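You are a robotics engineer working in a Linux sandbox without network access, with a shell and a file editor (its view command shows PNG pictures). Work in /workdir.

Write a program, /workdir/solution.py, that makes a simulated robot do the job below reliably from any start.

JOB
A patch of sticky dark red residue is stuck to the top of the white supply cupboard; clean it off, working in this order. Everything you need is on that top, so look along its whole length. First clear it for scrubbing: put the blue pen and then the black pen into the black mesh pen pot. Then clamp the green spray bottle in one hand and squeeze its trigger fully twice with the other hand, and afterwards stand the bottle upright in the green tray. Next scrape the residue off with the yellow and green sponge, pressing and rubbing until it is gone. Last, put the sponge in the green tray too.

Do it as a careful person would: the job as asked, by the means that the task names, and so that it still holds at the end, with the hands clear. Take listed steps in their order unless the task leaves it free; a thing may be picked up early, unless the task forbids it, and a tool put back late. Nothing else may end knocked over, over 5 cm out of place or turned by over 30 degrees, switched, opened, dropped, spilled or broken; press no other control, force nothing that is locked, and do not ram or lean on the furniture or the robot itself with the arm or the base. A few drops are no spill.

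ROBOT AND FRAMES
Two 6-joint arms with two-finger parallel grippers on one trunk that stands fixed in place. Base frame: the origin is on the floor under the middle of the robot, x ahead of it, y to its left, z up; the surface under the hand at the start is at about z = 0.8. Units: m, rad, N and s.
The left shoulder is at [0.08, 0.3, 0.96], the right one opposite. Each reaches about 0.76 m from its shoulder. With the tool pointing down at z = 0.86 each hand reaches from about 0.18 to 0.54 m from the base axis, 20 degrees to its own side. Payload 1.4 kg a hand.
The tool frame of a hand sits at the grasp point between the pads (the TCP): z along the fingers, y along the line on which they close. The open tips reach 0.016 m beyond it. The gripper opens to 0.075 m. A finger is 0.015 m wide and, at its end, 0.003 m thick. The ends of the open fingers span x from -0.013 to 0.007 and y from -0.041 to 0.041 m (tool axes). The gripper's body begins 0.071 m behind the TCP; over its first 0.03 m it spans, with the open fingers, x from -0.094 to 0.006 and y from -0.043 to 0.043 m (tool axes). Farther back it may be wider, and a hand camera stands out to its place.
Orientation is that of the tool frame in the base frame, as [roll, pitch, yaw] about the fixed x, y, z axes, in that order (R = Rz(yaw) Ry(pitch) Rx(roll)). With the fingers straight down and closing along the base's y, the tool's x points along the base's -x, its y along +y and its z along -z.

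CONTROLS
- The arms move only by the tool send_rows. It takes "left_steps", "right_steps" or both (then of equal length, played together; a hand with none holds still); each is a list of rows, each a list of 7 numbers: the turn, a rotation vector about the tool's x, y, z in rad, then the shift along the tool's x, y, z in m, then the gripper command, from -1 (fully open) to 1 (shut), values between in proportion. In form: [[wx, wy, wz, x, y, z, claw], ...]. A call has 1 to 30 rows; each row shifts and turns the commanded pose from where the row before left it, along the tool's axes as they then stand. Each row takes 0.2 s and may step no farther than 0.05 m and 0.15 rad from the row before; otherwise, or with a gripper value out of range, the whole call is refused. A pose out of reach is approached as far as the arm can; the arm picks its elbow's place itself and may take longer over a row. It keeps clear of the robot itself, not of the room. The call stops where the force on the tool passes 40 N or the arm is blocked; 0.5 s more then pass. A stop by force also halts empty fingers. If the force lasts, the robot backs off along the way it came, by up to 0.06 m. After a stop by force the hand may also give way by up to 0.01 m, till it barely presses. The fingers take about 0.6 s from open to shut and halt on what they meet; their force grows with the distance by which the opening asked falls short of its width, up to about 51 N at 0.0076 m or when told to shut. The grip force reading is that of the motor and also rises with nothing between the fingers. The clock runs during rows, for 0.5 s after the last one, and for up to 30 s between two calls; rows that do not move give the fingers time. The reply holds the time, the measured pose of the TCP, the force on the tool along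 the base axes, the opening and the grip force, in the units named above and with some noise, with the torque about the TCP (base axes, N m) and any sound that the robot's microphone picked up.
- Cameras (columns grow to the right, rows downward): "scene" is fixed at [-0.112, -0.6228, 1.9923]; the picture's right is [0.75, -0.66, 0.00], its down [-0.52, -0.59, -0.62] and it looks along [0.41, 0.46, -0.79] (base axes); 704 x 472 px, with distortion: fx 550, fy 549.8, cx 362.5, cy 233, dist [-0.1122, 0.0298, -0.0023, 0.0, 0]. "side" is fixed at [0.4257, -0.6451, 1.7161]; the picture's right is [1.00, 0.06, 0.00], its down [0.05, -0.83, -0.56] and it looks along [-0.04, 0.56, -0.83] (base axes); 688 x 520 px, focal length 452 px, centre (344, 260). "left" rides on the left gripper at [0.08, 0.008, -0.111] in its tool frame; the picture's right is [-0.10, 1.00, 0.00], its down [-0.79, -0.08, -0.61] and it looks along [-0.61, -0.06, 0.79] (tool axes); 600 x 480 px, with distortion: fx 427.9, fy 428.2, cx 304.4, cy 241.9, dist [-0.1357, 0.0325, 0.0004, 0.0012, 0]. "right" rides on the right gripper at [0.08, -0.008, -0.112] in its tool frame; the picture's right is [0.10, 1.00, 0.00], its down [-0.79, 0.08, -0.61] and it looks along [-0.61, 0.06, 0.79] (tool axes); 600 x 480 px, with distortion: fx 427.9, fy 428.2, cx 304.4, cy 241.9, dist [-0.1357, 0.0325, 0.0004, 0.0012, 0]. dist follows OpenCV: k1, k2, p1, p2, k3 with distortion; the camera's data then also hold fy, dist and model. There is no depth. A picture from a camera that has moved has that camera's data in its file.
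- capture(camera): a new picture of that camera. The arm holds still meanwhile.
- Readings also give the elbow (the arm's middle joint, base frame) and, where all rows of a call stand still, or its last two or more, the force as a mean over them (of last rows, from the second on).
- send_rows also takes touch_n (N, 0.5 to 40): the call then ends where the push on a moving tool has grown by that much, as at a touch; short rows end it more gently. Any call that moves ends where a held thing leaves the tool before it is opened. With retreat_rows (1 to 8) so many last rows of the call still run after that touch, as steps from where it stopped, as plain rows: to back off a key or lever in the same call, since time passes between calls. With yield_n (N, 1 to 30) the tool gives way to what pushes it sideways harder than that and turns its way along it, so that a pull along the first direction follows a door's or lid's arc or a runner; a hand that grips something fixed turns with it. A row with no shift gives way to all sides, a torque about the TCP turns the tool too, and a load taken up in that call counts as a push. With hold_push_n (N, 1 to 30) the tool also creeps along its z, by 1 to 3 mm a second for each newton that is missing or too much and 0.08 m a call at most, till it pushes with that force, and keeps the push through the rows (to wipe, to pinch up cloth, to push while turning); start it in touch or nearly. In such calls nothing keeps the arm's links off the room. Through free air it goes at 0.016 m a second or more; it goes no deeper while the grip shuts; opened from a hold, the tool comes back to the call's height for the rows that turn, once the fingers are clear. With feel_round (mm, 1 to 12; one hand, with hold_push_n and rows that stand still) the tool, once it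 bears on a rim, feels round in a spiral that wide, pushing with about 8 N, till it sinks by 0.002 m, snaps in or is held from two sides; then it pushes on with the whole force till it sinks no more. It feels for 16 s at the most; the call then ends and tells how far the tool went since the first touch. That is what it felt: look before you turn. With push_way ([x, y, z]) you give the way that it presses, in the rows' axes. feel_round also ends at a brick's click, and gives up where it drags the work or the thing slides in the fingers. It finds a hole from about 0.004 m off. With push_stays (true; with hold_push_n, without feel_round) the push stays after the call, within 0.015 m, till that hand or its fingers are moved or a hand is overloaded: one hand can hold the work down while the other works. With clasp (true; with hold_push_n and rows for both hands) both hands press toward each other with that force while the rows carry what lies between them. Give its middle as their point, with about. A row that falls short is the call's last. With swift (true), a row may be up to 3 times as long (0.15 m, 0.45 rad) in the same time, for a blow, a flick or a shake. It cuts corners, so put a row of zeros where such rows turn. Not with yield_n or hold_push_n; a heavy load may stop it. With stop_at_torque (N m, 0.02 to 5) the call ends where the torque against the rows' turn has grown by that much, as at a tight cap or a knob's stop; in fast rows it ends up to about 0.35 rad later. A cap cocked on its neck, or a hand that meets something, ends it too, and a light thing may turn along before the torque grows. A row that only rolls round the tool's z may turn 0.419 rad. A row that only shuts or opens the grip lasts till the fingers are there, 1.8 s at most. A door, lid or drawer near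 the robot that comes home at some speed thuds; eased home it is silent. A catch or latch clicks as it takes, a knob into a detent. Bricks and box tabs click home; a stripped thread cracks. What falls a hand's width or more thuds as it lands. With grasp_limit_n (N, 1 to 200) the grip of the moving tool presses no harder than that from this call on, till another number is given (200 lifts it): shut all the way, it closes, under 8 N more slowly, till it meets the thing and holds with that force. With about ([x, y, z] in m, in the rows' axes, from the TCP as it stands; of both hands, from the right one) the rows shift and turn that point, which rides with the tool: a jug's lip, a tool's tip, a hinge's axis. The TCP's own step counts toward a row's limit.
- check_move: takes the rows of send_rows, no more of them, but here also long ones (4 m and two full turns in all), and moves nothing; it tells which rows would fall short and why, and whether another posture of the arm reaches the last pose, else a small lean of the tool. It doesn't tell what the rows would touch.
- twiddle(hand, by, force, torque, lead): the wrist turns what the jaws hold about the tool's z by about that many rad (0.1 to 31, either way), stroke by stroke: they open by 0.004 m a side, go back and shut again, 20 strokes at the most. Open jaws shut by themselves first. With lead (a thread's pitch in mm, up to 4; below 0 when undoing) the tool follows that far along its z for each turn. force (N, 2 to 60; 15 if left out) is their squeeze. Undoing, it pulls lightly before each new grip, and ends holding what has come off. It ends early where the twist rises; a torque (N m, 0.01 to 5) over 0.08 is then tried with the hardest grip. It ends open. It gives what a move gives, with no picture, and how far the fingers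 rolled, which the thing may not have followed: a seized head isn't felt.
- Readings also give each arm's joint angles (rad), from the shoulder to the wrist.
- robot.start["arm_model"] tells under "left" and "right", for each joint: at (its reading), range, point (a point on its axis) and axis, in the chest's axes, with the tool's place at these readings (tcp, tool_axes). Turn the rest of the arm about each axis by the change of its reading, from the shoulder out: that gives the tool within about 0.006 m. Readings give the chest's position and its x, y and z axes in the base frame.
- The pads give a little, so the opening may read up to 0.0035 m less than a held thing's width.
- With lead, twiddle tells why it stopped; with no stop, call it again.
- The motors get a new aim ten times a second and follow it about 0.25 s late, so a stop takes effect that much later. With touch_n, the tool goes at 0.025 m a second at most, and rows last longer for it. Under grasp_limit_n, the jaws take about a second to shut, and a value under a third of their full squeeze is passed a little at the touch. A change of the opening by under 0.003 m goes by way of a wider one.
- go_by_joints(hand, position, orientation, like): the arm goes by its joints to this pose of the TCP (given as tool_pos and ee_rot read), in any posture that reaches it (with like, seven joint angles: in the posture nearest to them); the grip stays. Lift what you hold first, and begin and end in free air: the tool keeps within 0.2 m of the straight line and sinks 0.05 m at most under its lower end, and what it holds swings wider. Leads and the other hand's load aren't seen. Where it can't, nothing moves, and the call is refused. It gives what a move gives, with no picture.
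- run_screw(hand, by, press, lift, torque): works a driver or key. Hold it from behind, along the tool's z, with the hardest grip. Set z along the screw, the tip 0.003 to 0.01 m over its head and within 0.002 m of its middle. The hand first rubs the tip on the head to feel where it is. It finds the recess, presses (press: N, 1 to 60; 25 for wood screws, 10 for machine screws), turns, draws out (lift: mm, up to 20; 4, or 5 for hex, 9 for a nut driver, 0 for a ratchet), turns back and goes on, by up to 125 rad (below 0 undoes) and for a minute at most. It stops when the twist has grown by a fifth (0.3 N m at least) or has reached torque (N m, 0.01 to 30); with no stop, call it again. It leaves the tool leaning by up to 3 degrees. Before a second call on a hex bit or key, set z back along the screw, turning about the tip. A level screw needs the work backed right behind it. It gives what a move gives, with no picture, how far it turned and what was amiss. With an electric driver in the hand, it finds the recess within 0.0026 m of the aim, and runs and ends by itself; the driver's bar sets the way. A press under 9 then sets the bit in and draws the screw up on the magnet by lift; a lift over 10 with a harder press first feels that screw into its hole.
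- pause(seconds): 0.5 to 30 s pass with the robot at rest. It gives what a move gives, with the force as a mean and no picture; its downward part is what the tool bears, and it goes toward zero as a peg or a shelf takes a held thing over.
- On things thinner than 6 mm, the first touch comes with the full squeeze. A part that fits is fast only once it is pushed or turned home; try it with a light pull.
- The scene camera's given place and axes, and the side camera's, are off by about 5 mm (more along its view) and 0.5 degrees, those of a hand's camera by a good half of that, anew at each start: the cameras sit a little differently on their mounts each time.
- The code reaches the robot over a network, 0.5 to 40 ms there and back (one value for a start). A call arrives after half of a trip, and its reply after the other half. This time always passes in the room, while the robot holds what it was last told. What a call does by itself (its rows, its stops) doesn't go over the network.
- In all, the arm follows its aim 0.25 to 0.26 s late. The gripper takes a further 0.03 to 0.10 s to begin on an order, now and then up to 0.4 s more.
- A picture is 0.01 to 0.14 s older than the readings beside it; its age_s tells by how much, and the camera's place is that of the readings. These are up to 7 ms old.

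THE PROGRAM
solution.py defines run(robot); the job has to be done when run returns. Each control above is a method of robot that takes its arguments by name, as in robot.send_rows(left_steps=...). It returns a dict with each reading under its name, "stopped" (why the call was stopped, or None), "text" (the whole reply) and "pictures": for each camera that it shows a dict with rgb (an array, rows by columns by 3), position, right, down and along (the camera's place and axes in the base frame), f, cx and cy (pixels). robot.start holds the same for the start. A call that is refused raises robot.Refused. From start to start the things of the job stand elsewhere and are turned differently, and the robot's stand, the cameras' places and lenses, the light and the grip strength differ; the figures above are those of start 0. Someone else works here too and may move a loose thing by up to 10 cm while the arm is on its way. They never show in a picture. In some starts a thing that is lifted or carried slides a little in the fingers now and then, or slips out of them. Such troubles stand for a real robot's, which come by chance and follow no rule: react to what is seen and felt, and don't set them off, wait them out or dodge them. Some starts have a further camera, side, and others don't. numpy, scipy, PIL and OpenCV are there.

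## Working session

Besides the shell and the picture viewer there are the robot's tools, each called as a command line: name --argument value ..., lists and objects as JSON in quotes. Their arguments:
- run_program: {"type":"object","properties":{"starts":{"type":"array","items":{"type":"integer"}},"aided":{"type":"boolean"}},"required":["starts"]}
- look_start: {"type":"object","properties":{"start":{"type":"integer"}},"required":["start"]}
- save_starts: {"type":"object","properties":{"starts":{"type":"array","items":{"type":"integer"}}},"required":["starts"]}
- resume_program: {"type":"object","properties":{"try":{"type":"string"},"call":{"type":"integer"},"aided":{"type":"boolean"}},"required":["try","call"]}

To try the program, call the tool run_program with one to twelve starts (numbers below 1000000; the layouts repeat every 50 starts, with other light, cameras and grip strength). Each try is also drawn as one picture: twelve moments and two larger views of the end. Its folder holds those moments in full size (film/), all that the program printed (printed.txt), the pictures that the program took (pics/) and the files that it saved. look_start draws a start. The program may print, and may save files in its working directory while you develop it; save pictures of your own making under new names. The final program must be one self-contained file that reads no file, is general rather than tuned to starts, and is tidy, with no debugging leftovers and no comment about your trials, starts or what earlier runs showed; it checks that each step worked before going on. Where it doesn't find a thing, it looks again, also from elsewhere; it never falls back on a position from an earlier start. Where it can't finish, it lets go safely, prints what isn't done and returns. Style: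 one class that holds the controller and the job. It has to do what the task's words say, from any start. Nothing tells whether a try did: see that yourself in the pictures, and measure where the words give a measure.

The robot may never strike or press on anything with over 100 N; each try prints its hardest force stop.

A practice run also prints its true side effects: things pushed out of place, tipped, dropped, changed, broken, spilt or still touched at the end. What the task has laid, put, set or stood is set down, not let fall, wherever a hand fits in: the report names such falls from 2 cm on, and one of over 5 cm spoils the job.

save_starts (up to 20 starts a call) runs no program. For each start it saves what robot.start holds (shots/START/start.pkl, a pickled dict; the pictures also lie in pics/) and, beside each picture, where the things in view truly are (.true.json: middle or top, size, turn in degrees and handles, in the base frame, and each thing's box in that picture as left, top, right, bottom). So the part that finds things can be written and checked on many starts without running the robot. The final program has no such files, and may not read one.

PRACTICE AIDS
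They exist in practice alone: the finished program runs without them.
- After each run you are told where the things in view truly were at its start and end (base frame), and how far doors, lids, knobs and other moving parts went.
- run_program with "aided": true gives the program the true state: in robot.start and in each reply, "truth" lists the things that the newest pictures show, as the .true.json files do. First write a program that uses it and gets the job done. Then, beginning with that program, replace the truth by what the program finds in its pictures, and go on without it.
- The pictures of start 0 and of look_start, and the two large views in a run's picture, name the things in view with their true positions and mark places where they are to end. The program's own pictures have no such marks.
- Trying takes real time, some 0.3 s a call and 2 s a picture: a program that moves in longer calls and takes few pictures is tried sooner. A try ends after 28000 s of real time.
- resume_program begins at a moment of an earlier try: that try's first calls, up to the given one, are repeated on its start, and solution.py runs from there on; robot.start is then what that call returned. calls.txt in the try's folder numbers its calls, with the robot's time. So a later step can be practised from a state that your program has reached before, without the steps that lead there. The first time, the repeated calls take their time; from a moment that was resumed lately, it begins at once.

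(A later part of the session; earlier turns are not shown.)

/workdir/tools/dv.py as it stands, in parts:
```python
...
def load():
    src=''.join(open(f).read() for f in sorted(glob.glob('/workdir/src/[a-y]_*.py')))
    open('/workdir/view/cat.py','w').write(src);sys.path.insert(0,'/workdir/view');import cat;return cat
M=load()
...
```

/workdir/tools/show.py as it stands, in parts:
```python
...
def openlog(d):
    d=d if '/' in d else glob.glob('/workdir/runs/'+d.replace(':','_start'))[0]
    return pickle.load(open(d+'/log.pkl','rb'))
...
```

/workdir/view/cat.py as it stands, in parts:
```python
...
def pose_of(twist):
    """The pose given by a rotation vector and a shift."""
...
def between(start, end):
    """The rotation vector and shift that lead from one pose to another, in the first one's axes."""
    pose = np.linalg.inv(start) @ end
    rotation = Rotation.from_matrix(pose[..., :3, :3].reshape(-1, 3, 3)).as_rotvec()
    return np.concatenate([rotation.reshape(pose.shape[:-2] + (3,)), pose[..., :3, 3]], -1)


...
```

run_program --starts '[18,19,20,21,22,23,24,25,26,27,28,29]' --aided true

```text
start 18: the program ran to its end; ended at 594 s after 315 calls; force stops 0; side effects: none; picture: runs/021_start18/film.png
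truly, at the start (base frame, m): pen middle [0.525, 0.336, 0.805], turned -157.0 degrees; pen pot middle [0.566, 0.228, 0.849], turned 90.0 degrees; pen middle [0.393, 0.116, 0.805], turned 70.0 degrees; small spray bottle middle [0.421, 0.002, 0.912], turned 4.0 degrees; small spray bottle trigger middle [0.39, 0.001, 0.98], turned to -0.0 degrees (shut 0.0, open 20.0); returns tray top [0.62, 0.04, 0.803], turned 0.0 degrees; sponge middle [0.425, -0.287, 0.816]; returns tray middle [0.62, 0.04, 0.825], turned 180.0 degrees; packed tray middle [0.476, 0.6, 0.755], turned -90.0 degrees; whiteboard wiper middle [0.62, -0.3, 0.814], turned -180.0 degrees; right supply cupboard door middle [0.325, -0.199, 0.541], turned to 0.0 degrees (shut 0.0, open 108.0)
truly, at the end (base frame, m): pen middle [0.573, 0.229, 0.862], turned 153.0 degrees; pen pot middle [0.566, 0.228, 0.849], turned 90.0 degrees; pen middle [0.567, 0.214, 0.863], turned 159.0 degrees; small spray bottle middle [0.645, 0.102, 0.915], turned 161.0 degrees; small spray bottle trigger middle [0.674, 0.092, 0.983], turned to -0.0 degrees (shut 0.0, open 20.0); returns tray top [0.62, 0.04, 0.803], turned 0.0 degrees; sponge middle [0.631, 0.003, 0.819]; returns tray middle [0.62, 0.04, 0.825], turned 180.0 degrees
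truly, parts that move: small spray bottle trigger turns from 0 (shut) to 20 (open) degrees: -0 at the start, -0 to 20 on the way, -0 at the end; right supply cupboard door turns from 0 (shut) to 108 (open) degrees: 0 at the start, 0 to 0 on the way, 0 at the end; left supply cupboard door turns from 0 (shut) to 108 (open) degrees: 0 at the start, 0 to 0 on the way, 0 at the end
setback: the black pen has moved
setback: the left arm did not arrive: stopped in row 9 (left hand): the arm was blocked; the commanded pose is now the measured one
all done
cpu 106

start 19: the program ran to its end; ended at 420 s after 218 calls; force stops 0; side effects: none; picture: runs/021_start19/film.png
truly, at the start (base frame, m): pen middle [0.505, 0.227, 0.805], turned -135.0 degrees; pen pot middle [0.637, 0.203, 0.849], turned -172.0 degrees; pen middle [0.436, 0.141, 0.805], turned 0.0 degrees; small spray bottle middle [0.523, -0.015, 0.912], turned 88.0 degrees; small spray bottle trigger middle [0.522, -0.046, 0.98], turned to -0.0 degrees (shut 0.0, open 20.0); returns tray top [0.67, -0.01, 0.803], turned 0.0 degrees; sponge middle [0.441, -0.277, 0.816]; returns tray middle [0.67, -0.01, 0.825], turned 180.0 degrees; whiteboard wiper middle [0.67, -0.35, 0.814], turned -180.0 degrees; packed tray middle [0.526, 0.55, 0.755], turned -90.0 degrees; right supply cupboard door middle [0.375, -0.249, 0.541], turned to 0.0 degrees (shut 0.0, open 108.0); left supply cupboard door middle [0.375, 0.149, 0.541], turned to 0.0 degrees (shut 0.0, open 108.0)
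truly, at the end (base frame, m): pen middle [0.642, 0.2, 0.862], turned 159.0 degrees; pen pot middle [0.637, 0.203, 0.849], turned -172.0 degrees; pen middle [0.66, 0.207, 0.872], turned -37.0 degrees; small spray bottle middle [0.661, 0.047, 0.915], turned 154.0 degrees; small spray bottle trigger middle [0.689, 0.034, 0.983], turned to -0.0 degrees (shut 0.0, open 20.0); returns tray top [0.671, -0.01, 0.803], turned 0.0 degrees; sponge middle [0.669, -0.048, 0.819]; returns tray middle [0.671, -0.01, 0.825], turned 180.0 degrees
truly, parts that move: small spray bottle trigger turns from 0 (shut) to 20 (open) degrees: -0 at the start, -0 to 20 on the way, -0 at the end; right supply cupboard door turns from 0 (shut) to 108 (open) degrees: 0 at the start, 0 to 0 on the way, 0 at the end; left supply cupboard door turns from 0 (shut) to 108 (open) degrees: 0 at the start, 0 to 0 on the way, 0 at the end
setback: the blue pen has moved
all done
cpu 78

start 20: the program ran to its end; ended at 609 s after 317 calls; force stops 0; side effects: none; picture: runs/021_start20/film.png
truly, at the start (base frame, m): pen middle [0.368, 0.209, 0.805], turned 179.0 degrees; pen pot middle [0.562, 0.289, 0.849], turned 166.0 degrees; pen middle [0.397, 0.094, 0.805], turned -129.0 degrees; small spray bottle middle [0.39, -0.038, 0.912], turned 10.0 degrees; small spray bottle trigger middle [0.359, -0.044, 0.98], turned to -0.0 degrees (shut 0.0, open 20.0); returns tray top [0.57, -0.01, 0.803], turned 0.0 degrees; sponge middle [0.391, -0.326, 0.816]; returns tray middle [0.57, -0.01, 0.825], turned 180.0 degrees; whiteboard wiper middle [0.57, -0.35, 0.814], turned -180.0 degrees; packed tray middle [0.426, 0.55, 0.755], turned -90.0 degrees; right supply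 cupboard door middle [0.275, -0.249, 0.541], turned to 0.0 degrees (shut 0.0, open 108.0); left supply cupboard door middle [0.275, 0.149, 0.541], turned to 0.0 degrees (shut 0.0, open 108.0)
truly, at the end (base frame, m): pen middle [0.567, 0.288, 0.862], turned 164.0 degrees; pen pot middle [0.562, 0.289, 0.849], turned 166.0 degrees; pen middle [0.571, 0.301, 0.864], turned 162.0 degrees; small spray bottle middle [0.554, 0.036, 0.915], turned -151.0 degrees; small spray bottle trigger middle [0.581, 0.051, 0.983], turned to -0.0 degrees (shut 0.0, open 20.0); returns tray top [0.57, -0.01, 0.803], turned 0.0 degrees; sponge middle [0.578, -0.064, 0.819]; returns tray middle [0.57, -0.01, 0.825], turned 180.0 degrees
truly, parts that move: small spray bottle trigger turns from 0 (shut) to 20 (open) degrees: -0 at the start, -0 to 20 on the way, -0 at the end; right supply cupboard door turns from 0 (shut) to 108 (open) degrees: 0 at the start, 0 to 0 on the way, 0 at the end; left supply cupboard door turns from 0 (shut) to 108 (open) degrees: 0 at the start, 0 to 0 on the way, 0 at the end
setback: the blue pen has moved
all done
cpu 103

start 21: the program ran to its end; ended at 284 s after 165 calls; force stops 0; side effects: spray tipped; picture: runs/021_start21/film.png
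truly, at the start (base frame, m): pen middle [0.519, 0.281, 0.805], turned -178.0 degrees; pen pot middle [0.687, 0.256, 0.849], turned -105.0 degrees; pen middle [0.451, 0.198, 0.805], turned -159.0 degrees; small spray bottle middle [0.467, 0.039, 0.912], turned 94.0 degrees; small spray bottle trigger middle [0.468, 0.008, 0.98], turned to -0.0 degrees (shut 0.0, open 20.0); returns tray top [0.62, -0.01, 0.803], turned 0.0 degrees; sponge middle [0.392, -0.299, 0.816]; returns tray middle [0.62, -0.01, 0.825], turned 180.0 degrees; whiteboard wiper middle [0.62, -0.35, 0.814], turned -180.0 degrees; packed tray middle [0.476, 0.55, 0.755], turned -90.0 degrees; right supply cupboard door middle [0.325, -0.249, 0.541], turned to 0.0 degrees (shut 0.0, open 108.0); left supply cupboard door middle [0.325, 0.149, 0.541], turned to 0.0 degrees (shut 0.0, open 108.0)
truly, at the end (base frame, m): pen middle [0.695, 0.235, 0.872], turned 93.0 degrees; pen pot middle [0.687, 0.256, 0.849], turned -105.0 degrees; pen middle [0.691, 0.253, 0.862], turned 164.0 degrees; small spray bottle middle [0.336, -0.022, 0.818], turned 103.0 degrees; small spray bottle trigger middle [0.278, -0.066, 0.804], turned to -0.0 degrees (shut 0.0, open 20.0); returns tray top [0.623, -0.012, 0.803], turned 0.0 degrees; sponge middle [0.392, -0.299, 0.816]; returns tray middle [0.623, -0.012, 0.825], turned 180.0 degrees
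truly, parts that move: small spray bottle trigger turns from 0 (shut) to 20 (open) degrees: -0 at the start, -0 to 20 on the way, -0 at the end; right supply cupboard door turns from 0 (shut) to 108 (open) degrees: 0 at the start, 0 to 0 on the way, 0 at the end; left supply cupboard door turns from 0 (shut) to 108 (open) degrees: 0 at the start, 0 to 0 on the way, 0 at the end
setback: the left arm did not arrive: stopped in row 9 (left hand): the arm was blocked; the commanded pose is now the measured one
setback: the left arm did not arrive: stopped in row 6 (left hand): the arm was blocked; the commanded pose is now the measured one
setback: the left arm did not arrive: stopped in row 9 (left hand): the arm was blocked; the commanded pose is now the measured one
setback: the left arm did not arrive: stopped in row 8 (left hand): the arm was blocked; the commanded pose is now the measured one
setback: the left arm did not arrive: stopped in row 6 (left hand): the arm was blocked; the commanded pose is now the measured one
setback: the left arm did not arrive: stopped in row 8 (left hand): the arm was blocked; the commanded pose is now the measured one
setback: the left arm did not arrive: stopped in row 5 (left hand): the arm was blocked; the commanded pose is now the measured one
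setback: the left arm did not arrive: stopped in row 8 (left hand): the arm was blocked; the commanded pose is now the measured one
not done: the bottle into the tray; scrubbing off the residue; the sponge into the tray
cpu 74

start 22: the program ran to its end; ended at 469 s after 244 calls; force stops 0; side effects: none; picture: runs/021_start22/film.png
truly, at the start (base frame, m): pen middle [0.448, 0.277, 0.805], turned -8.0 degrees; pen pot middle [0.538, 0.165, 0.849], turned 122.0 degrees; pen middle [0.302, -0.096, 0.805], turned 103.0 degrees; small spray bottle middle [0.399, -0.032, 0.912], turned 65.0 degrees; small spray bottle trigger middle [0.387, -0.06, 0.98], turned to -0.0 degrees (shut 0.0, open 20.0); returns tray top [0.57, -0.06, 0.803], turned 0.0 degrees; sponge middle [0.438, -0.441, 0.816]; returns tray middle [0.57, -0.06, 0.825], turned 180.0 degrees; whiteboard wiper middle [0.57, -0.4, 0.814], turned -180.0 degrees; packed tray middle [0.426, 0.5, 0.755], turned -90.0 degrees; right supply cupboard door middle [0.275, -0.299, 0.541], turned to 0.0 degrees (shut 0.0, open 108.0); left supply cupboard door middle [0.275, 0.099, 0.541], turned to 0.0 degrees (shut 0.0, open 108.0)
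truly, at the end (base frame, m): pen middle [0.542, 0.156, 0.863], turned -18.0 degrees; pen pot middle [0.538, 0.165, 0.849], turned 122.0 degrees; pen middle [0.548, 0.174, 0.863], turned 159.0 degrees; small spray bottle middle [0.591, -0.003, 0.915], turned 159.0 degrees; small spray bottle trigger middle [0.62, -0.014, 0.983], turned to -0.0 degrees (shut 0.0, open 20.0); returns tray top [0.571, -0.06, 0.803], turned 0.0 degrees; sponge middle [0.577, -0.094, 0.819]; returns tray middle [0.571, -0.06, 0.825], turned 180.0 degrees
truly, parts that move: small spray bottle trigger turns from 0 (shut) to 20 (open) degrees: -0 at the start, -0 to 20 on the way, -0 at the end; right supply cupboard door turns from 0 (shut) to 108 (open) degrees: 0 at the start, 0 to 0 on the way, 0 at the end; left supply cupboard door turns from 0 (shut) to 108 (open) degrees: 0 at the start, 0 to 0 on the way, 0 at the end
all done
cpu 87

start 23: the program ran to its end; ended at 595 s after 302 calls; force stops 0; side effects: none; picture: runs/021_start23/film.png
truly, at the start (base frame, m): pen middle [0.402, 0.249, 0.805], turned 115.0 degrees; pen pot middle [0.596, 0.222, 0.849], turned 176.0 degrees; pen middle [0.354, 0.059, 0.805], turned 119.0 degrees; small spray bottle middle [0.398, -0.05, 0.912], turned -180.0 degrees; small spray bottle trigger middle [0.429, -0.05, 0.98], turned to -0.0 degrees (shut 0.0, open 20.0); returns tray top [0.57, -0.01, 0.803], turned 0.0 degrees; sponge middle [0.399, -0.333, 0.816]; returns tray middle [0.57, -0.01, 0.825], turned 180.0 degrees; whiteboard wiper middle [0.57, -0.35, 0.814], turned -180.0 degrees; packed tray middle [0.426, 0.55, 0.755], turned -90.0 degrees; right supply cupboard door middle [0.275,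 -0.249, 0.541], turned to 0.0 degrees (shut 0.0, open 108.0); left supply cupboard door middle [0.275, 0.149, 0.541], turned to 0.0 degrees (shut 0.0, open 108.0)
truly, at the end (base frame, m): pen middle [0.6, 0.229, 0.862], turned -161.0 degrees; pen pot middle [0.596, 0.222, 0.849], turned 177.0 degrees; pen middle [0.608, 0.213, 0.865], turned 31.0 degrees; small spray bottle middle [0.559, 0.055, 0.915], turned -155.0 degrees; small spray bottle trigger middle [0.587, 0.068, 0.983], turned to -0.0 degrees (shut 0.0, open 20.0); returns tray top [0.571, -0.009, 0.803], turned 0.0 degrees; sponge middle [0.57, -0.059, 0.819]; returns tray middle [0.571, -0.009, 0.825], turned 180.0 degrees
truly, parts that move: small spray bottle trigger turns from 0 (shut) to 20 (open) degrees: -0 at the start, -0 to 20 on the way, -0 at the end; right supply cupboard door turns from 0 (shut) to 108 (open) degrees: 0 at the start, 0 to 0 on the way, 0 at the end; left supply cupboard door turns from 0 (shut) to 108 (open) degrees: 0 at the start, 0 to 0 on the way, 0 at the end
all done
cpu 99

start 24: the program ran to its end; ended at 512 s after 270 calls; force stops 0; side effects: none; picture: runs/021_start24/film.png
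truly, at the start (base frame, m): pen middle [0.351, 0.256, 0.805], turned 80.0 degrees; pen pot middle [0.619, 0.293, 0.849], turned -86.0 degrees; pen middle [0.417, 0.083, 0.805], turned -50.0 degrees; small spray bottle middle [0.414, -0.044, 0.912], turned -6.0 degrees; small spray bottle trigger middle [0.383, -0.041, 0.98], turned to -0.0 degrees (shut 0.0, open 20.0); returns tray top [0.639, -0.03, 0.803], turned -177.0 degrees; sponge middle [0.451, -0.3, 0.816]; returns tray middle [0.639, -0.03, 0.825], turned 3.0 degrees; whiteboard wiper middle [0.62, -0.35, 0.814], turned -180.0 degrees; packed tray middle [0.476, 0.55, 0.755], turned -90.0 degrees; right supply cupboard door middle [0.325, -0.249, 0.541], turned to 0.0 degrees (shut 0.0, open 108.0); left supply cupboard door middle [0.325, 0.149, 0.541], turned to 0.0 degrees (shut 0.0, open 108.0)
truly, at the end (base frame, m): pen middle [0.626, 0.29, 0.862], turned -171.0 degrees; pen pot middle [0.619, 0.293, 0.849], turned -86.0 degrees; pen middle [0.637, 0.307, 0.87], turned -13.0 degrees; small spray bottle middle [0.621, 0.028, 0.915], turned 154.0 degrees; small spray bottle trigger middle [0.649, 0.015, 0.983], turned to -0.0 degrees (shut 0.0, open 20.0); returns tray top [0.639, -0.03, 0.803], turned -177.0 degrees; sponge middle [0.651, -0.083, 0.819]; returns tray middle [0.639, -0.03, 0.825], turned 3.0 degrees
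truly, parts that move: small spray bottle trigger turns from 0 (shut) to 20 (open) degrees: -0 at the start, -0 to 20 on the way, -0 at the end; right supply cupboard door turns from 0 (shut) to 108 (open) degrees: 0 at the start, 0 to 0 on the way, 0 at the end; left supply cupboard door turns from 0 (shut) to 108 (open) degrees: 0 at the start, 0 to 0 on the way, 0 at the end
all done
cpu 83

start 25: the program ran to its end; ended at 461 s after 247 calls; force stops 0; side effects: none; picture: runs/021_start25/film.png
truly, at the start (base frame, m): pen middle [0.383, 0.226, 0.805], turned 142.0 degrees; pen pot middle [0.529, 0.237, 0.849], turned -89.0 degrees; pen middle [0.373, -0.028, 0.805], turned -85.0 degrees; small spray bottle middle [0.448, -0.05, 0.912], turned -180.0 degrees; small spray bottle trigger middle [0.479, -0.05, 0.98], turned to -0.0 degrees (shut 0.0, open 20.0); returns tray top [0.62, -0.01, 0.803], turned 0.0 degrees; sponge middle [0.424, -0.278, 0.816]; returns tray middle [0.62, -0.01, 0.825], turned 180.0 degrees; whiteboard wiper middle [0.62, -0.35, 0.814], turned -180.0 degrees; packed tray middle [0.476, 0.55, 0.755], turned -90.0 degrees; right supply cupboard door middle [0.325, -0.249, 0.541], turned to 0.0 degrees (shut 0.0, open 108.0); left supply cupboard door middle [0.325, 0.149, 0.541], turned to 0.0 degrees (shut 0.0, open 108.0)
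truly, at the end (base frame, m): pen middle [0.535, 0.234, 0.862], turned 179.0 degrees; pen pot middle [0.529, 0.237, 0.849], turned -89.0 degrees; pen middle [0.54, 0.251, 0.865], turned 162.0 degrees; small spray bottle middle [0.627, 0.046, 0.915], turned 159.0 degrees; small spray bottle trigger middle [0.656, 0.035, 0.983], turned to -0.0 degrees (shut 0.0, open 20.0); returns tray top [0.622, -0.011, 0.803], turned 0.0 degrees; sponge middle [0.616, -0.061, 0.819]; returns tray middle [0.622, -0.011, 0.825], turned 180.0 degrees
truly, parts that move: small spray bottle trigger turns from 0 (shut) to 20 (open) degrees: -0 at the start, -0 to 20 on the way, -0 at the end; right supply cupboard door turns from 0 (shut) to 108 (open) degrees: 0 at the start, 0 to 0 on the way, 0 at the end; left supply cupboard door turns from 0 (shut) to 108 (open) degrees: 0 at the start, 0 to 0 on the way, 0 at the end
setback: the black pen has moved
all done
cpu 90

start 26: the program ran to its end; ended at 668 s after 339 calls; force stops 0; side effects: none; picture: runs/021_start26/film.png
truly, at the start (base frame, m): pen middle [0.377, 0.225, 0.805], turned -1.0 degrees; pen pot middle [0.525, 0.219, 0.849], turned -10.0 degrees; pen middle [0.395, 0.032, 0.805], turned -37.0 degrees; small spray bottle middle [0.367, -0.088, 0.912], turned -21.0 degrees; returns tray top [0.582, -0.032, 0.803], turned 175.0 degrees; sponge middle [0.426, -0.437, 0.816]; returns tray middle [0.582, -0.032, 0.825], turned -5.0 degrees; whiteboard wiper middle [0.57, -0.4, 0.814], turned -180.0 degrees; packed tray middle [0.426, 0.5, 0.755], turned -90.0 degrees; right supply cupboard door middle [0.275, -0.299, 0.541], turned to 0.0 degrees (shut 0.0, open 108.0); left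 supply cupboard door middle [0.275, 0.099, 0.541], turned to 0.0 degrees (shut 0.0, open 108.0)
truly, at the end (base frame, m): pen middle [0.53, 0.226, 0.862], turned -167.0 degrees; pen pot middle [0.525, 0.219, 0.849], turned -9.0 degrees; pen middle [0.546, 0.213, 0.869], turned 30.0 degrees; small spray bottle middle [0.612, 0.024, 0.915], turned 157.0 degrees; small spray bottle trigger middle [0.64, 0.012, 0.983], turned to -0.0 degrees (shut 0.0, open 20.0); returns tray top [0.582, -0.032, 0.803], turned 175.0 degrees; sponge middle [0.581, -0.068, 0.819]; returns tray middle [0.582, -0.032, 0.825], turned -5.0 degrees
truly, parts that move: right supply cupboard door turns from 0 (shut) to 108 (open) degrees: 0 at the start, 0 to 0 on the way, 0 at the end; left supply cupboard door turns from 0 (shut) to 108 (open) degrees: 0 at the start, 0 to 0 on the way, 0 at the end; small spray bottle trigger turns from 0 (shut) to 20 (open) degrees: -0 at the start, -0 to 20 on the way, -0 at the end
all done
cpu 108

start 27: the program ran to its end; ended at 595 s after 323 calls; force stops 0; side effects: none; picture: runs/021_start27/film.png
truly, at the start (base frame, m): pen middle [0.4, 0.215, 0.805], turned 29.0 degrees; pen pot middle [0.594, 0.27, 0.849], turned 80.0 degrees; pen middle [0.389, 0.107, 0.805], turned -178.0 degrees; small spray bottle middle [0.439, 0.024, 0.912], turned 65.0 degrees; small spray bottle trigger middle [0.426, -0.003, 0.98], turned to -0.0 degrees (shut 0.0, open 20.0); returns tray top [0.638, 0.046, 0.803], turned -179.0 degrees; sponge middle [0.465, -0.32, 0.816]; returns tray middle [0.638, 0.046, 0.825], turned 1.0 degrees; whiteboard wiper middle [0.62, -0.35, 0.814], turned -180.0 degrees; packed tray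 middle [0.476, 0.55, 0.755], turned -90.0 degrees; right supply cupboard door middle [0.325, -0.249, 0.541], turned to 0.0 degrees (shut 0.0, open 108.0); left supply cupboard door middle [0.325, 0.149, 0.541], turned to 0.0 degrees (shut 0.0, open 108.0)
truly, at the end (base frame, m): pen middle [0.601, 0.267, 0.862], turned -9.0 degrees; pen pot middle [0.594, 0.27, 0.849], turned 80.0 degrees; pen middle [0.604, 0.28, 0.864], turned -18.0 degrees; small spray bottle middle [0.626, 0.103, 0.915], turned 157.0 degrees; small spray bottle trigger middle [0.654, 0.091, 0.983], turned to -0.0 degrees (shut 0.0, open 20.0); returns tray top [0.638, 0.046, 0.803], turned -179.0 degrees; sponge middle [0.62, 0.009, 0.819]; returns tray middle [0.638, 0.046, 0.825], turned 1.0 degrees
truly, parts that move: small spray bottle trigger turns from 0 (shut) to 20 (open) degrees: -0 at the start, -0 to 20 on the way, -0 at the end; right supply cupboard door turns from 0 (shut) to 108 (open) degrees: 0 at the start, 0 to 0 on the way, 0 at the end; left supply cupboard door turns from 0 (shut) to 108 (open) degrees: 0 at the start, 0 to 0 on the way, 0 at the end
setback: the blue pen slipped out of the fingers
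setback: the blue pen slipped out of the fingers
all done
cpu 102

start 28: the program ran to its end; ended at 460 s after 241 calls; force stops 0; side effects: none; picture: runs/021_start28/film.png
truly, at the start (base frame, m): pen middle [0.403, 0.249, 0.805], turned 137.0 degrees; pen pot middle [0.682, 0.258, 0.849], turned -102.0 degrees; pen middle [0.387, 0.077, 0.805], turned -126.0 degrees; small spray bottle middle [0.386, -0.053, 0.912], turned 1.0 degrees; small spray bottle trigger middle [0.355, -0.054, 0.98], turned to -0.0 degrees (shut 0.0, open 20.0); returns tray top [0.612, 0.017, 0.803], turned 86.0 degrees; sponge middle [0.416, -0.329, 0.816]; returns tray middle [0.612, 0.017, 0.825], turned -94.0 degrees; whiteboard wiper middle [0.62, -0.35, 0.814], turned -180.0 degrees; packed tray middle [0.476, 0.55, 0.755], turned -90.0 degrees; right supply cupboard door middle [0.325, -0.249, 0.541], turned to 0.0 degrees (shut 0.0, open 108.0); left supply cupboard door middle [0.325, 0.149, 0.541], turned to 0.0 degrees (shut 0.0, open 108.0)
truly, at the end (base frame, m): pen middle [0.688, 0.252, 0.862], turned -178.0 degrees; pen pot middle [0.682, 0.258, 0.849], turned -102.0 degrees; pen middle [0.687, 0.265, 0.863], turned 178.0 degrees; small spray bottle middle [0.575, 0.048, 0.915], turned 159.0 degrees; small spray bottle trigger middle [0.604, 0.037, 0.983], turned to -0.0 degrees (shut 0.0, open 20.0); returns tray top [0.612, 0.017, 0.803], turned 85.0 degrees; sponge middle [0.681, 0.003, 0.819]; returns tray middle [0.612, 0.017, 0.825], turned -95.0 degrees
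truly, parts that move: small spray bottle trigger turns from 0 (shut) to 20 (open) degrees: -0 at the start, -0 to 20 on the way, -0 at the end; right supply cupboard door turns from 0 (shut) to 108 (open) degrees: 0 at the start, 0 to 0 on the way, 0 at the end; left supply cupboard door turns from 0 (shut) to 108 (open) degrees: 0 at the start, 0 to 0 on the way, 0 at the end
all done
cpu 84

start 29: the program ran to its end; ended at 506 s after 246 calls; force stops 0; side effects: none; picture: runs/021_start29/film.png
truly, at the start (base frame, m): pen middle [0.359, 0.216, 0.805], turned -89.0 degrees; pen pot middle [0.54, 0.245, 0.849], turned -146.0 degrees; pen middle [0.35, 0.006, 0.805], turned -115.0 degrees; small spray bottle middle [0.398, -0.1, 0.912], turned -180.0 degrees; small spray bottle trigger middle [0.429, -0.1, 0.98], turned to -0.0 degrees (shut 0.0, open 20.0); returns tray top [0.573, -0.093, 0.803], turned -2.0 degrees; sponge middle [0.4, -0.399, 0.816]; returns tray middle [0.573, -0.093, 0.825], turned 178.0 degrees; whiteboard wiper middle [0.57, -0.4, 0.814], turned -180.0 degrees; packed tray middle [0.426, 0.5, 0.755], turned -90.0 degrees; right supply cupboard door middle [0.275, -0.299, 0.541], turned to 0.0 degrees (shut 0.0, open 108.0); left supply cupboard door middle [0.275, 0.099, 0.541], turned to 0.0 degrees (shut 0.0, open 108.0)
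truly, at the end (base frame, m): pen middle [0.545, 0.248, 0.862], turned -174.0 degrees; pen pot middle [0.54, 0.245, 0.849], turned -146.0 degrees; pen middle [0.547, 0.234, 0.864], turned -167.0 degrees; small spray bottle middle [0.602, -0.023, 0.915], turned -160.0 degrees; small spray bottle trigger middle [0.631, -0.013, 0.983], turned to -0.0 degrees (shut 0.0, open 20.0); returns tray top [0.573, -0.093, 0.803], turned -3.0 degrees; sponge middle [0.589, -0.129, 0.819]; returns tray middle [0.573, -0.093, 0.825], turned 177.0 degrees
truly, parts that move: small spray bottle trigger turns from 0 (shut) to 20 (open) degrees: -0 at the start, -0 to 20 on the way, -0 at the end; right supply cupboard door turns from 0 (shut) to 108 (open) degrees: 0 at the start, 0 to 0 on the way, 0 at the end; left supply cupboard door turns from 0 (shut) to 108 (open) degrees: 0 at the start, 0 to 0 on the way, 0 at the end
all done
cpu 92
```

```bash
cd /workdir; export OMP_NUM_THREADS=1; cat /tmp/ks/m.txt | sed 's/!pot_pen<stow_pen:pot -0.0[0-9]*//' | cut -c1-260; python3 tools/show.py 021:21 88 135 | cut -c1-200; tail -12 runs/021_start21/notes.txt | cut -c1-120
```

```text
16/0 b(0.40 -0.09 -122) all done| moved bottle, spo 0.04 | pg2.9 pg0.3 bginf tb2.0 bg0.3 bs0.1 ss1.8 | rows 1525 cpu 50 
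17/0 b(0.44 -0.10 -14) all done| moved pot, spo 0.18 | pg2.9 pg0.4 bg0.5 bs0.0 ss1.7 | rows 1295 cpu 49 
18/0 b(0.39 -0.04 85) all done| moved bottle, spo 0.28 | pg1.5 pg0.4 bg0.8 bs0.3 ss4.2 | rows 1314 cpu 50 
19/0 b(0.47 0.02 -158) all done| moved bottle, spo 0.35 | pg0.9 pg1.1 bginf tb1.8 bg0.5 bs0.0 ss1.9 | rows 1454 cpu 43 
20/0 b(0.40 -0.04 8) all done| moved black pen, spo 0.13 | pg1.6 pg2.0 bg0.4 bs0.0 ss1.1 | rows 1357 cpu 47 
21/0 b(0.47 0.05 -145) all done| moved pot, bla 0.00, spo 0.14 | pg0.4 pginf sp0.4 pg0.1 bginf tb2.0 bg0.3 bs0.0 ss1.3 | rows 1573 cpu 46 
22/0 b(0.39 -0.07 55) all done| moved bottle, spo 0.15 | pg0.8 pg1.7 bg0.4 bs0.0 ss1.1 | rows 1364 cpu 28 
23/0 b(0.39 -0.05 -139) all done| moved sponge, blu 0.00, spo 0.02 | pginf sp1.0 pg0.5 pg0.3 bginf tb2.4 bg0.4 bs0.0 ss1.0 | rows 1613 cpu 38 
24/0 b(0.46 -0.02 -60) all done| moved bottle, blu 0.00, spo 0.24 | pginf sp0.5 pg0.0 pg0.1 bg0.5 bs0.0 ss1.3 | rows 1346 cpu 34 
25/0 b(0.44 -0.05 -110) all done| moved black pen, blu 0.00, spo 0.22 | pginf sp2.7 pg1.6 pg1.4 bginf tb1.9 bg0.3 bs0.0 ss1.5 | rows 1623 cpu 45 
26/0 b(0.34 -0.04 146) all done| moved bottle, bla 0.00, spo 0.22 | pg2.2 pginf sp1.6 pg0.2 bginf tb2.3 bg0.4 bs0.0 ss1.3 | rows 1612 cpu 44 
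27/0 b(0.44 0.03 -64) all done| moved sponge, bla 0.00, spo 0.36 | pg0.3 pg3.0 sp2.0 pg0.1 bg0.4 bs0.0 ss2.1 | rows 1422 cpu 39  !reach_for<lift_pen<take_pen:room -0.000
28/0 b(0.39 -0.05 -61) all done| moved pot, spo 0.48 | pg0.5 pg0.4 bg0.7 bs0.2 ss5.9 | rows 1273 cpu 39 
29/0 b(0.39 -0.10 -85) all done| moved blue pen, spo 0.08 | pg0.1 pg0.1 bg0.5 bs0.0 ss0.4 | rows 1300 cpu 39 
88 PIC right check<reach_for<squeeze<attempt<work :: bot* -12 0 4 
89 r 5 glide<reach_for<squeeze<attempt<work t179 [0.428 0.005 0.989] miss [-2  0  3] op 0.0752 gf 0 F [-3 -4  1] 
90 PIC right check<reach_for<squeeze<attempt<work :: bot* -12 -0 5 
91 r 3 glide<reach_for<squeeze<attempt<work t181 [0.431 0.009 0.991] miss [-1  0  3] op 0.0752 gf 0 F [-2 -3  1] 
92 r 3 settle<reach_for<squeeze<attempt<work t182 [0.432 0.01  0.987] miss [-1  0  0] op 0.0752 gf 0 F [-2 -2  1] 
93 r 5 glide<reach_for<squeeze<attempt<work t184 [0.449 0.034 0.988] miss [ 1 -1 -1] op 0.0752 gf 0 F [-4 -3  1] 
94 PIC right check<reach_for<squeeze<attempt<work :: bot* -12 -0 4 
95 r 3 grip<squeeze<attempt<work t185 [0.446 0.037 0.989] miss [-1  1  0] op 0.0526 gf 54 F [-2 -2  2]  heard: click
96 r 3 grip<squeeze<attempt<work t187 [0.451 0.032 0.988] miss [ 4 -4  0] op 0.0749 gf 0 F [-2 -2  2] 
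97 r 3 grip<squeeze<attempt<work t188 [0.446 0.037 0.989] miss [-1  2  0] op 0.0524 gf 55 F [-3 -1  0]  heard: click
98 r 3 grip<squeeze<attempt<work t190 [0.45  0.033 0.987] miss [ 3 -2 -1] op 0.0748 gf 0 F [-2 -2  1] 
99 r 6 glide<back_off<squeeze<attempt<work t191 [ 0.411 -0.023  0.979] miss [ 1  1 -7] op 0.0748 gf 0 F [ 3  2 -1] 
100 r 21 travel<park<squeeze<attempt<work t196 [ 0.16  -0.548  1.153] miss [ 0 -1 -2] op 0.0748 gf 0 F [ 2  0 -2] 
101 PIC left stow_bottle<attempt<work :: bot* -13 0 4 
102 PIC scene glance<check_tray<stow_bottle<attempt<work :: tra -9 5 -0 | bot* -12 1 3 | spo -8 1 1 | pot -12 7 0 
103 PIC side glance<check_tray<stow_bottle<attempt<work :: tra -9 5 -0 | bot* -12 3 0 | spo -8 0 1 | pot -12 7 0 
104 l 6 glide<bring<stow_bottle<attempt<work t200 [0.437 0.051 1.089] miss [-1 -1  4] op 0.0238 gf 54 F [ -5   4 -11] 
105 l 16 glide<bring<stow_bottle<attempt<work t204 [0.612 0.055 1.094] miss [-1  0  9] op 0.0238 gf 54 F [-8  4 -9] 
106 PIC scene glance<stow_bottle<attempt<work :: tra -9 5 -0 | bot* -11 3 1 | spo -8 0 1 
107 PIC side glance<stow_bottle<attempt<work :: tra -9 4 -0 | spo -8 0 1 | pot -12 7 0 UNSEEN
108 l 9 glide<bring<stand_bottle<stow_bottle<attempt t208 [0.61  0.056 1.015] miss [ -1  -1 -13] op 0.0235 gf 54 F [-2  1 -2] stopped in row 9 (left hand): the arm was blocked; the commanded pose 
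109 l 0 recover<attempt<work t209 [0.61  0.056 1.014] miss [ 0  0 -1] op 0.0237 gf 54 F [-2  0 -2] 
110 r 3 grip<recover<attempt<work t210 [ 0.161 -0.547  1.154] miss [ 0 -1 -1] op 0.0748 gf 0 F [1 0 0] 
111 l 8 glide<back_off<recover<attempt<work t212 [0.616 0.053 1.074] miss [ 3 -2 19] op 0.0237 gf 54 F [-4  1 -9] 
112 PIC left stow_bottle<attempt<work :: bot* -12 3 -0 t2/2 
113 PIC scene glance<check_tray<stow_bottle<attempt<work :: tra -9 5 -0 | bot* -11 3 -0 t2/2 | spo -8 0 1 
114 PIC side glance<check_tray<stow_bottle<attempt<work :: tra -9 4 -0 | spo -8 0 1 | pot -12 7 0 UNSEEN
115 l 6 glide<bring<stow_bottle<attempt<work t216 [0.624 0.049 1.116] miss [ 0  0 29] op 0.0237 gf 54 F [ -8   5 -12] 
116 l 6 glide<bring<stow_bottle<attempt<work t219 [0.622 0.064 1.072] miss [ -6   3 -17] op 0.0237 gf 54 F [ 1 -1 -1] stopped in row 6 (left hand): the arm was blocked; the commanded pose 
117 l 0 recover<attempt<work t220 [0.622 0.064 1.072] miss [0 0 0] op 0.0237 gf 54 F [ 1 -1 -3] 
118 r 3 grip<recover<attempt<work t221 [ 0.161 -0.547  1.154] miss [ 0 -1 -1] op 0.0748 gf 0 F [ 0 -1  0] 
119 PIC left stow_bottle<attempt<work :: bot* -11 4 0 t3/3 
120 PIC scene glance<check_tray<stow_bottle<attempt<work :: tra -9 5 -0 | bot* -11 4 -0 t3/3 | spo -8 0 1 
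121 PIC side glance<check_tray<stow_bottle<attempt<work :: tra -9 5 -0 | spo -8 0 1 | pot -11 7 0 UNSEEN
122 l 9 glide<bring<stow_bottle<attempt<work t226 [0.611 0.068 1.081] miss [-1  0 -7] op 0.0237 gf 54 F [ 0  1 -4] stopped in row 9 (left hand): the arm was blocked; the commanded pose 
123 l 0 recover<attempt<work t227 [0.611 0.068 1.081] miss [0 0 0] op 0.0237 gf 54 F [ 2 -1 -2] 
124 r 3 grip<recover<attempt<work t228 [ 0.161 -0.547  1.154] miss [ 1 -1 -1] op 0.0748 gf 0 F [0 0 0] 
125 PIC left stow_bottle<attempt<work :: bot* -12 3 0 
126 PIC scene glance<check_tray<stow_bottle<attempt<work :: tra -9 5 -0 | bot* -11 3 1 | spo -8 0 1 
127 PIC side glance<check_tray<stow_bottle<attempt<work :: tra -9 5 -0 | spo -8 0 1 | pot -11 7 0 UNSEEN
128 l 8 glide<bring<stow_bottle<attempt<work t233 [0.608 0.069 1.09 ] miss [-4  2  2] op 0.0237 gf 54 F [ 1  0 -3] stopped in row 8 (left hand): the arm was blocked; the commanded pose 
129 l 0 recover<attempt<work t234 [0.608 0.069 1.089] miss [ 0  0 -1] op 0.0237 gf 54 F [ 1  0 -2] 
130 r 3 grip<recover<attempt<work t235 [ 0.161 -0.547  1.154] miss [ 1 -1 -1] op 0.0748 gf 0 F [-1  0  1] 
131 PIC left stow_bottle<attempt<work :: bot* -11 3 1 
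132 PIC scene glance<check_tray<stow_bottle<attempt<work :: tra -9 5 -0 | bot* -11 3 0 | spo -8 0 1 
133 PIC side glance<check_tray<stow_bottle<attempt<work :: tra -9 5 -0 | spo -8 0 1 | pot -11 7 0 UNSEEN
134 l 6 glide<bring<stow_bottle<attempt<work t239 [0.608 0.07  1.073] miss [ -2  -1 -15] op 0.0237 gf 54 F [ 0  0 -2] stopped in row 6 (left hand): the arm was blocked; the commanded pose 
122: bottle spot [0.613 0.055 0.803] 0.005583
123: SETBACK the left arm did not arrive: stopped in row 9 (left hand): the arm was blocked; the commanded pose is now t
128: bottle spot [0.601 0.057 0.803] 0.005759
129: SETBACK the left arm did not arrive: stopped in row 8 (left hand): the arm was blocked; the commanded pose is now t
134: bottle spot [0.613 0.057 0.803] 0.006109
135: SETBACK the left arm did not arrive: stopped in row 6 (left hand): the arm was blocked; the commanded pose is now t
140: bottle spot [0.613 0.055 0.803] 0.00449
141: SETBACK the left arm did not arrive: stopped in row 8 (left hand): the arm was blocked; the commanded pose is now t
146: bottle spot [0.587 0.057 0.803] 0.007176
148: SETBACK the left arm did not arrive: stopped in row 5 (left hand): the arm was blocked; the commanded pose is now t
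153: bottle spot [0.615 0.059 0.803] 0.002205
154: SETBACK the left arm did not arrive: stopped in row 8 (left hand): the arm was blocked; the commanded pose is now t
```

View /workdir/runs/021_start21/film.png

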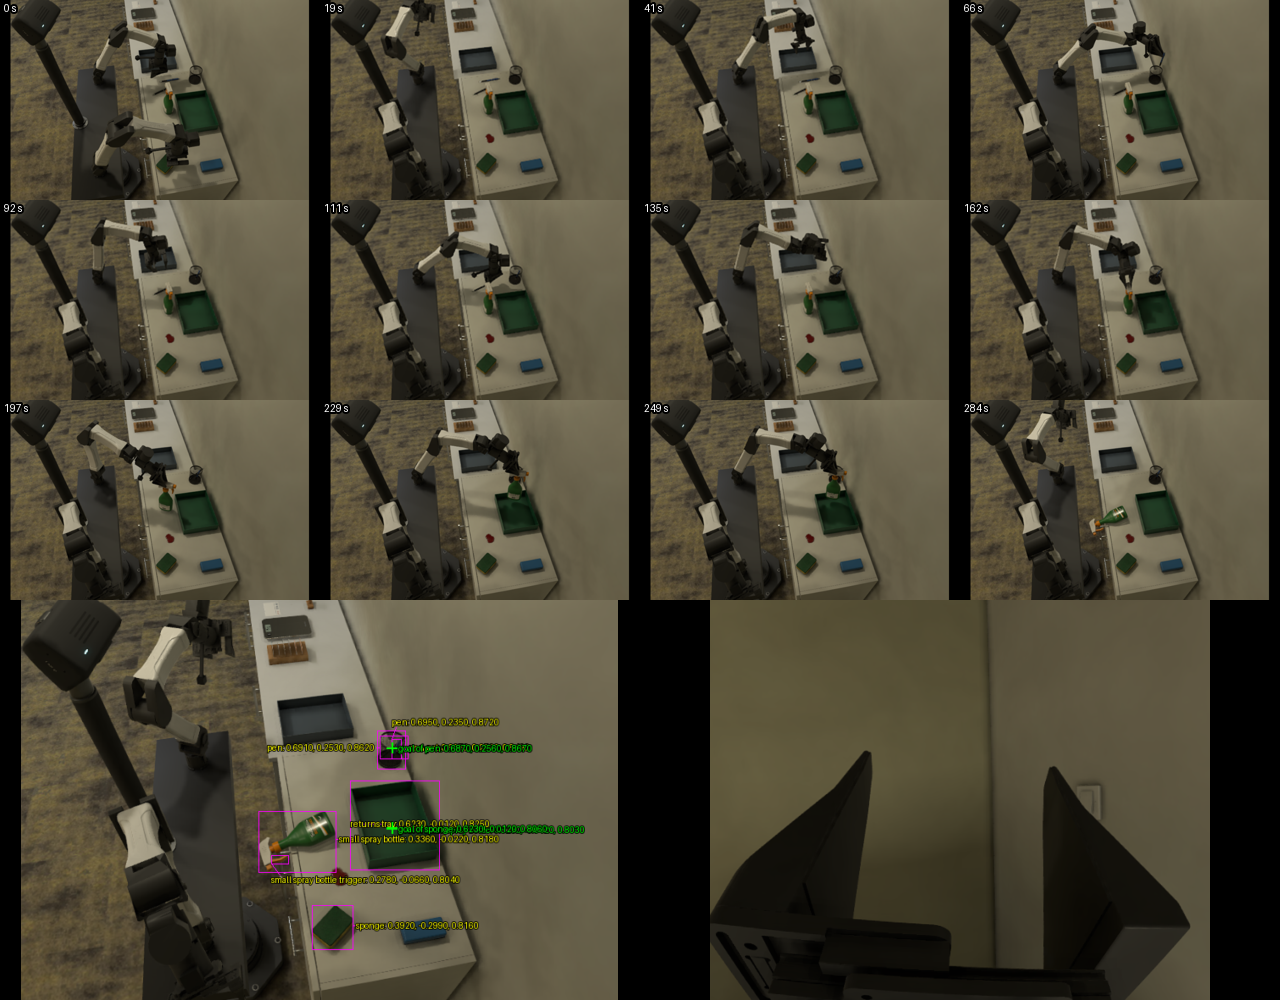

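```bash
cd /workdir; export OMP_NUM_THREADS=1; cat > /tmp/t23.py <<'E'
import sys;sys.path.insert(0,'/workdir/tools')
from show import *
from scipy.spatial.transform import Rotation as R
def rd(rep,h): return M.pose_of([*R.from_euler('xyz',rep[h+'_ee_rot']).as_rotvec(),*rep[h+'_tool_pos']])
rows=[]
for d in sorted(glob.glob('runs/019_*')+glob.glob('runs/021_*')):
    L=pickle.load(open(d+'/log.pkl','rb'));prev=L[0][2]
    for i,(n,kw,rep,note) in enumerate(L):
        if n=='send_rows':
            h=next(k[:-6] for k in kw if k.endswith('_steps'));C=C0=note['snap']['command'][h]
            for r in kw[h+'_steps']: C=C@M.pose_of(r[:6])
            e=(C-rd(rep,h))[:3,3];a=np.linalg.norm(M.between(C,rd(rep,h))[:3]);st=(rep['stopped'] or '')
            if 'left the' not in st and (np.linalg.norm(e)>.02 or st): rows.append((np.linalg.norm(e),d[5:],i,len(kw[h+'_steps']),note['fn'][2:5],e*1e3,a,(C-C0)[:3,3]*1e3,rep['time']-prev['time'],st[:18]))
        if n!='capture': prev=rep
rows.sort(key=lambda r:-r[0])
for r in [r for r in rows if r[-1]]+[r for r in rows if not r[-1] and '21_start21' not in r[1]][:25]: print('%.3f'%r[0],*r[1:4],'<'.join(r[4]),np.round(r[5]),'%.3f'%r[6],np.round(r[7]),'%.1f'%r[8],r[9])
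E
python3 /tmp/t23.py; python3 - <<'E'
import sys;sys.path.insert(0,'/workdir/tools')
from show import *
L=openlog('021:21');print(L[108][2]['text'][-500:])
E
```

```text
0.097 021_start21 116 6 glide<bring<stow_bottle [13. -4. 96.] 0.285 [ 8. 12. 14.] 2.3 stopped in row 6 (
0.093 021_start21 108 9 glide<bring<stand_bottle [12. -1. 92.] 0.266 [  3.   1. -39.] 4.1 stopped in row 9 (
0.088 021_start21 122 9 glide<bring<stow_bottle [ 6. -3. 88.] 0.239 [-6.  1. 95.] 5.0 stopped in row 9 (
0.087 021_start18 165 9 glide<bring<stand_bottle [18. -5. 85.] 0.260 [  4.  -0. -43.] 4.2 stopped in row 9 (
0.083 021_start21 140 8 glide<bring<stow_bottle [ 7. -1. 82.] 0.228 [-1.  2. 93.] 4.3 stopped in row 8 (
0.081 021_start21 134 6 glide<bring<stow_bottle [ 8. -2. 81.] 0.222 [ 9. -1. 65.] 4.4 stopped in row 6 (
0.079 021_start21 147 5 glide<bring<stow_bottle [ 7. -3. 79.] 0.222 [-22. -17.  12.] 2.1 stopped in row 5 (
0.066 021_start21 128 8 glide<bring<stow_bottle [11. -5. 65.] 0.186 [ 7. -3. 74.] 4.7 stopped in row 8 (
0.061 021_start21 153 8 glide<bring<stow_bottle [12. -3. 59.] 0.176 [12. -4. 66.] 4.8 stopped in row 8 (
0.080 019_start9 107 9 glide<bring<stand_bottle [ 7.  0. 79.] 0.211 [  4.  -0. -38.] 3.7 
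0.080 019_start13 108 9 glide<bring<stand_bottle [ 5. -1. 80.] 0.213 [  4.  -0. -38.] 3.5 
0.070 019_start12 134 10 glide<bring<stand_bottle [ 7.  4. 70.] 0.200 [  5.  -2. -41.] 3.8 
0.069 019_start17 129 10 glide<bring<stand_bottle [ 9.  6. 69.] 0.190 [  3.   3. -44.] 3.7 
0.069 019_start13 86 3 settle<squeeze<attempt [ 6. -4. 69.] 0.187 [-3.  0. -0.] 1.1 
0.069 019_start16 140 10 glide<bring<stand_bottle [10. -5. 68.] 0.194 [  3.  -3. -44.] 3.6 
0.069 019_start4 136 4 glide<bring<set_down [ 9.  4. 68.] 0.200 [-3. -2. -2.] 2.9 
0.069 019_start12 138 4 glide<bring<set_down [ 8.  3. 68.] 0.200 [ 1. -3. -9.] 3.0 
0.069 021_start29 105 9 glide<bring<stand_bottle [ 9.  6. 68.] 0.200 [  2.   4. -43.] 3.6 
0.069 019_start17 133 4 glide<bring<set_down [ 9.  5. 68.] 0.193 [ 0.  0. -7.] 2.9 
0.068 021_start23 131 4 glide<bring<set_down [ 5.  5. 68.] 0.195 [-2. -4.  1.] 3.6 
0.068 019_start6 133 10 glide<bring<stand_bottle [12. -5. 67.] 0.195 [  5.  -1. -39.] 3.7 
0.068 021_start19 110 6 glide<bring<stow_bottle [ 5. -4. 68.] 0.195 [-1. 10. 64.] 3.9 
0.068 019_start11 131 4 glide<bring<set_down [ 9. -2. 68.] 0.191 [  1.  -0. -10.] 3.3 
0.068 019_start11 127 9 glide<bring<stand_bottle [ 8. -2. 67.] 0.198 [  4.  -2. -41.] 4.2 
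0.068 019_start16 144 4 glide<bring<set_down [10. -7. 67.] 0.193 [ -1.  -3. -11.] 2.7 
0.067 021_start26 168 9 glide<bring<stand_bottle [10. -4. 66.] 0.196 [  7.   1. -40.] 3.9 
0.067 021_start25 139 4 glide<bring<set_down [13. -3. 66.] 0.192 [  1.  -1. -13.] 2.8 
0.067 021_start23 127 9 glide<bring<stand_bottle [ 6.  6. 66.] 0.192 [  2.   4. -44.] 3.5 
0.066 021_start24 133 9 glide<bring<stand_bottle [11. -7. 65.] 0.193 [  5.  -4. -41.] 3.6 
0.066 019_start13 83 9 glide<bring<lift_bottle [ 7. -3. 65.] 0.187 [ 7. -3. 92.] 2.4 
0.066 021_start22 133 9 glide<bring<stand_bottle [11. -4. 65.] 0.195 [  5.  -2. -43.] 3.5 
0.066 019_start15 133 4 glide<bring<set_down [13. -4. 64.] 0.195 [  0.   0. -12.] 2.6 
0.065 021_start25 135 10 glide<bring<stand_bottle [12. -0. 64.] 0.193 [  5.  -1. -43.] 3.9 
0.065 019_start13 85 7 glide<bring<squeeze [ 6. -3. 65.] 0.192 [-1.  7.  5.] 2.6 
]
right_ft_force: [-0.2, 0.1, -0.6]
right_torque: [-0.02, 0.03, 0.01]
right_opening: 0.0748
right_grasp_force: 0.1
right_joint angles: [-1.199, -0.499, 0.0, 1.705, 0.995, 1.574, 0.009]
right_elbow: [0.0212, -0.2001, 1.1904]
left joints allow a turn about the tool's z of: [2.094, -1.92]
chest position: [-0.0001, 0.0002, 0.96]
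chest axes: [[1.0, 0.0, 0.0], [0.0, 1.0, 0.0], [0.0, 0.0, 1.0]]
stops so far: 1
stopped in row 9 (left hand): the arm was blocked; the commanded pose is now the measured one
```

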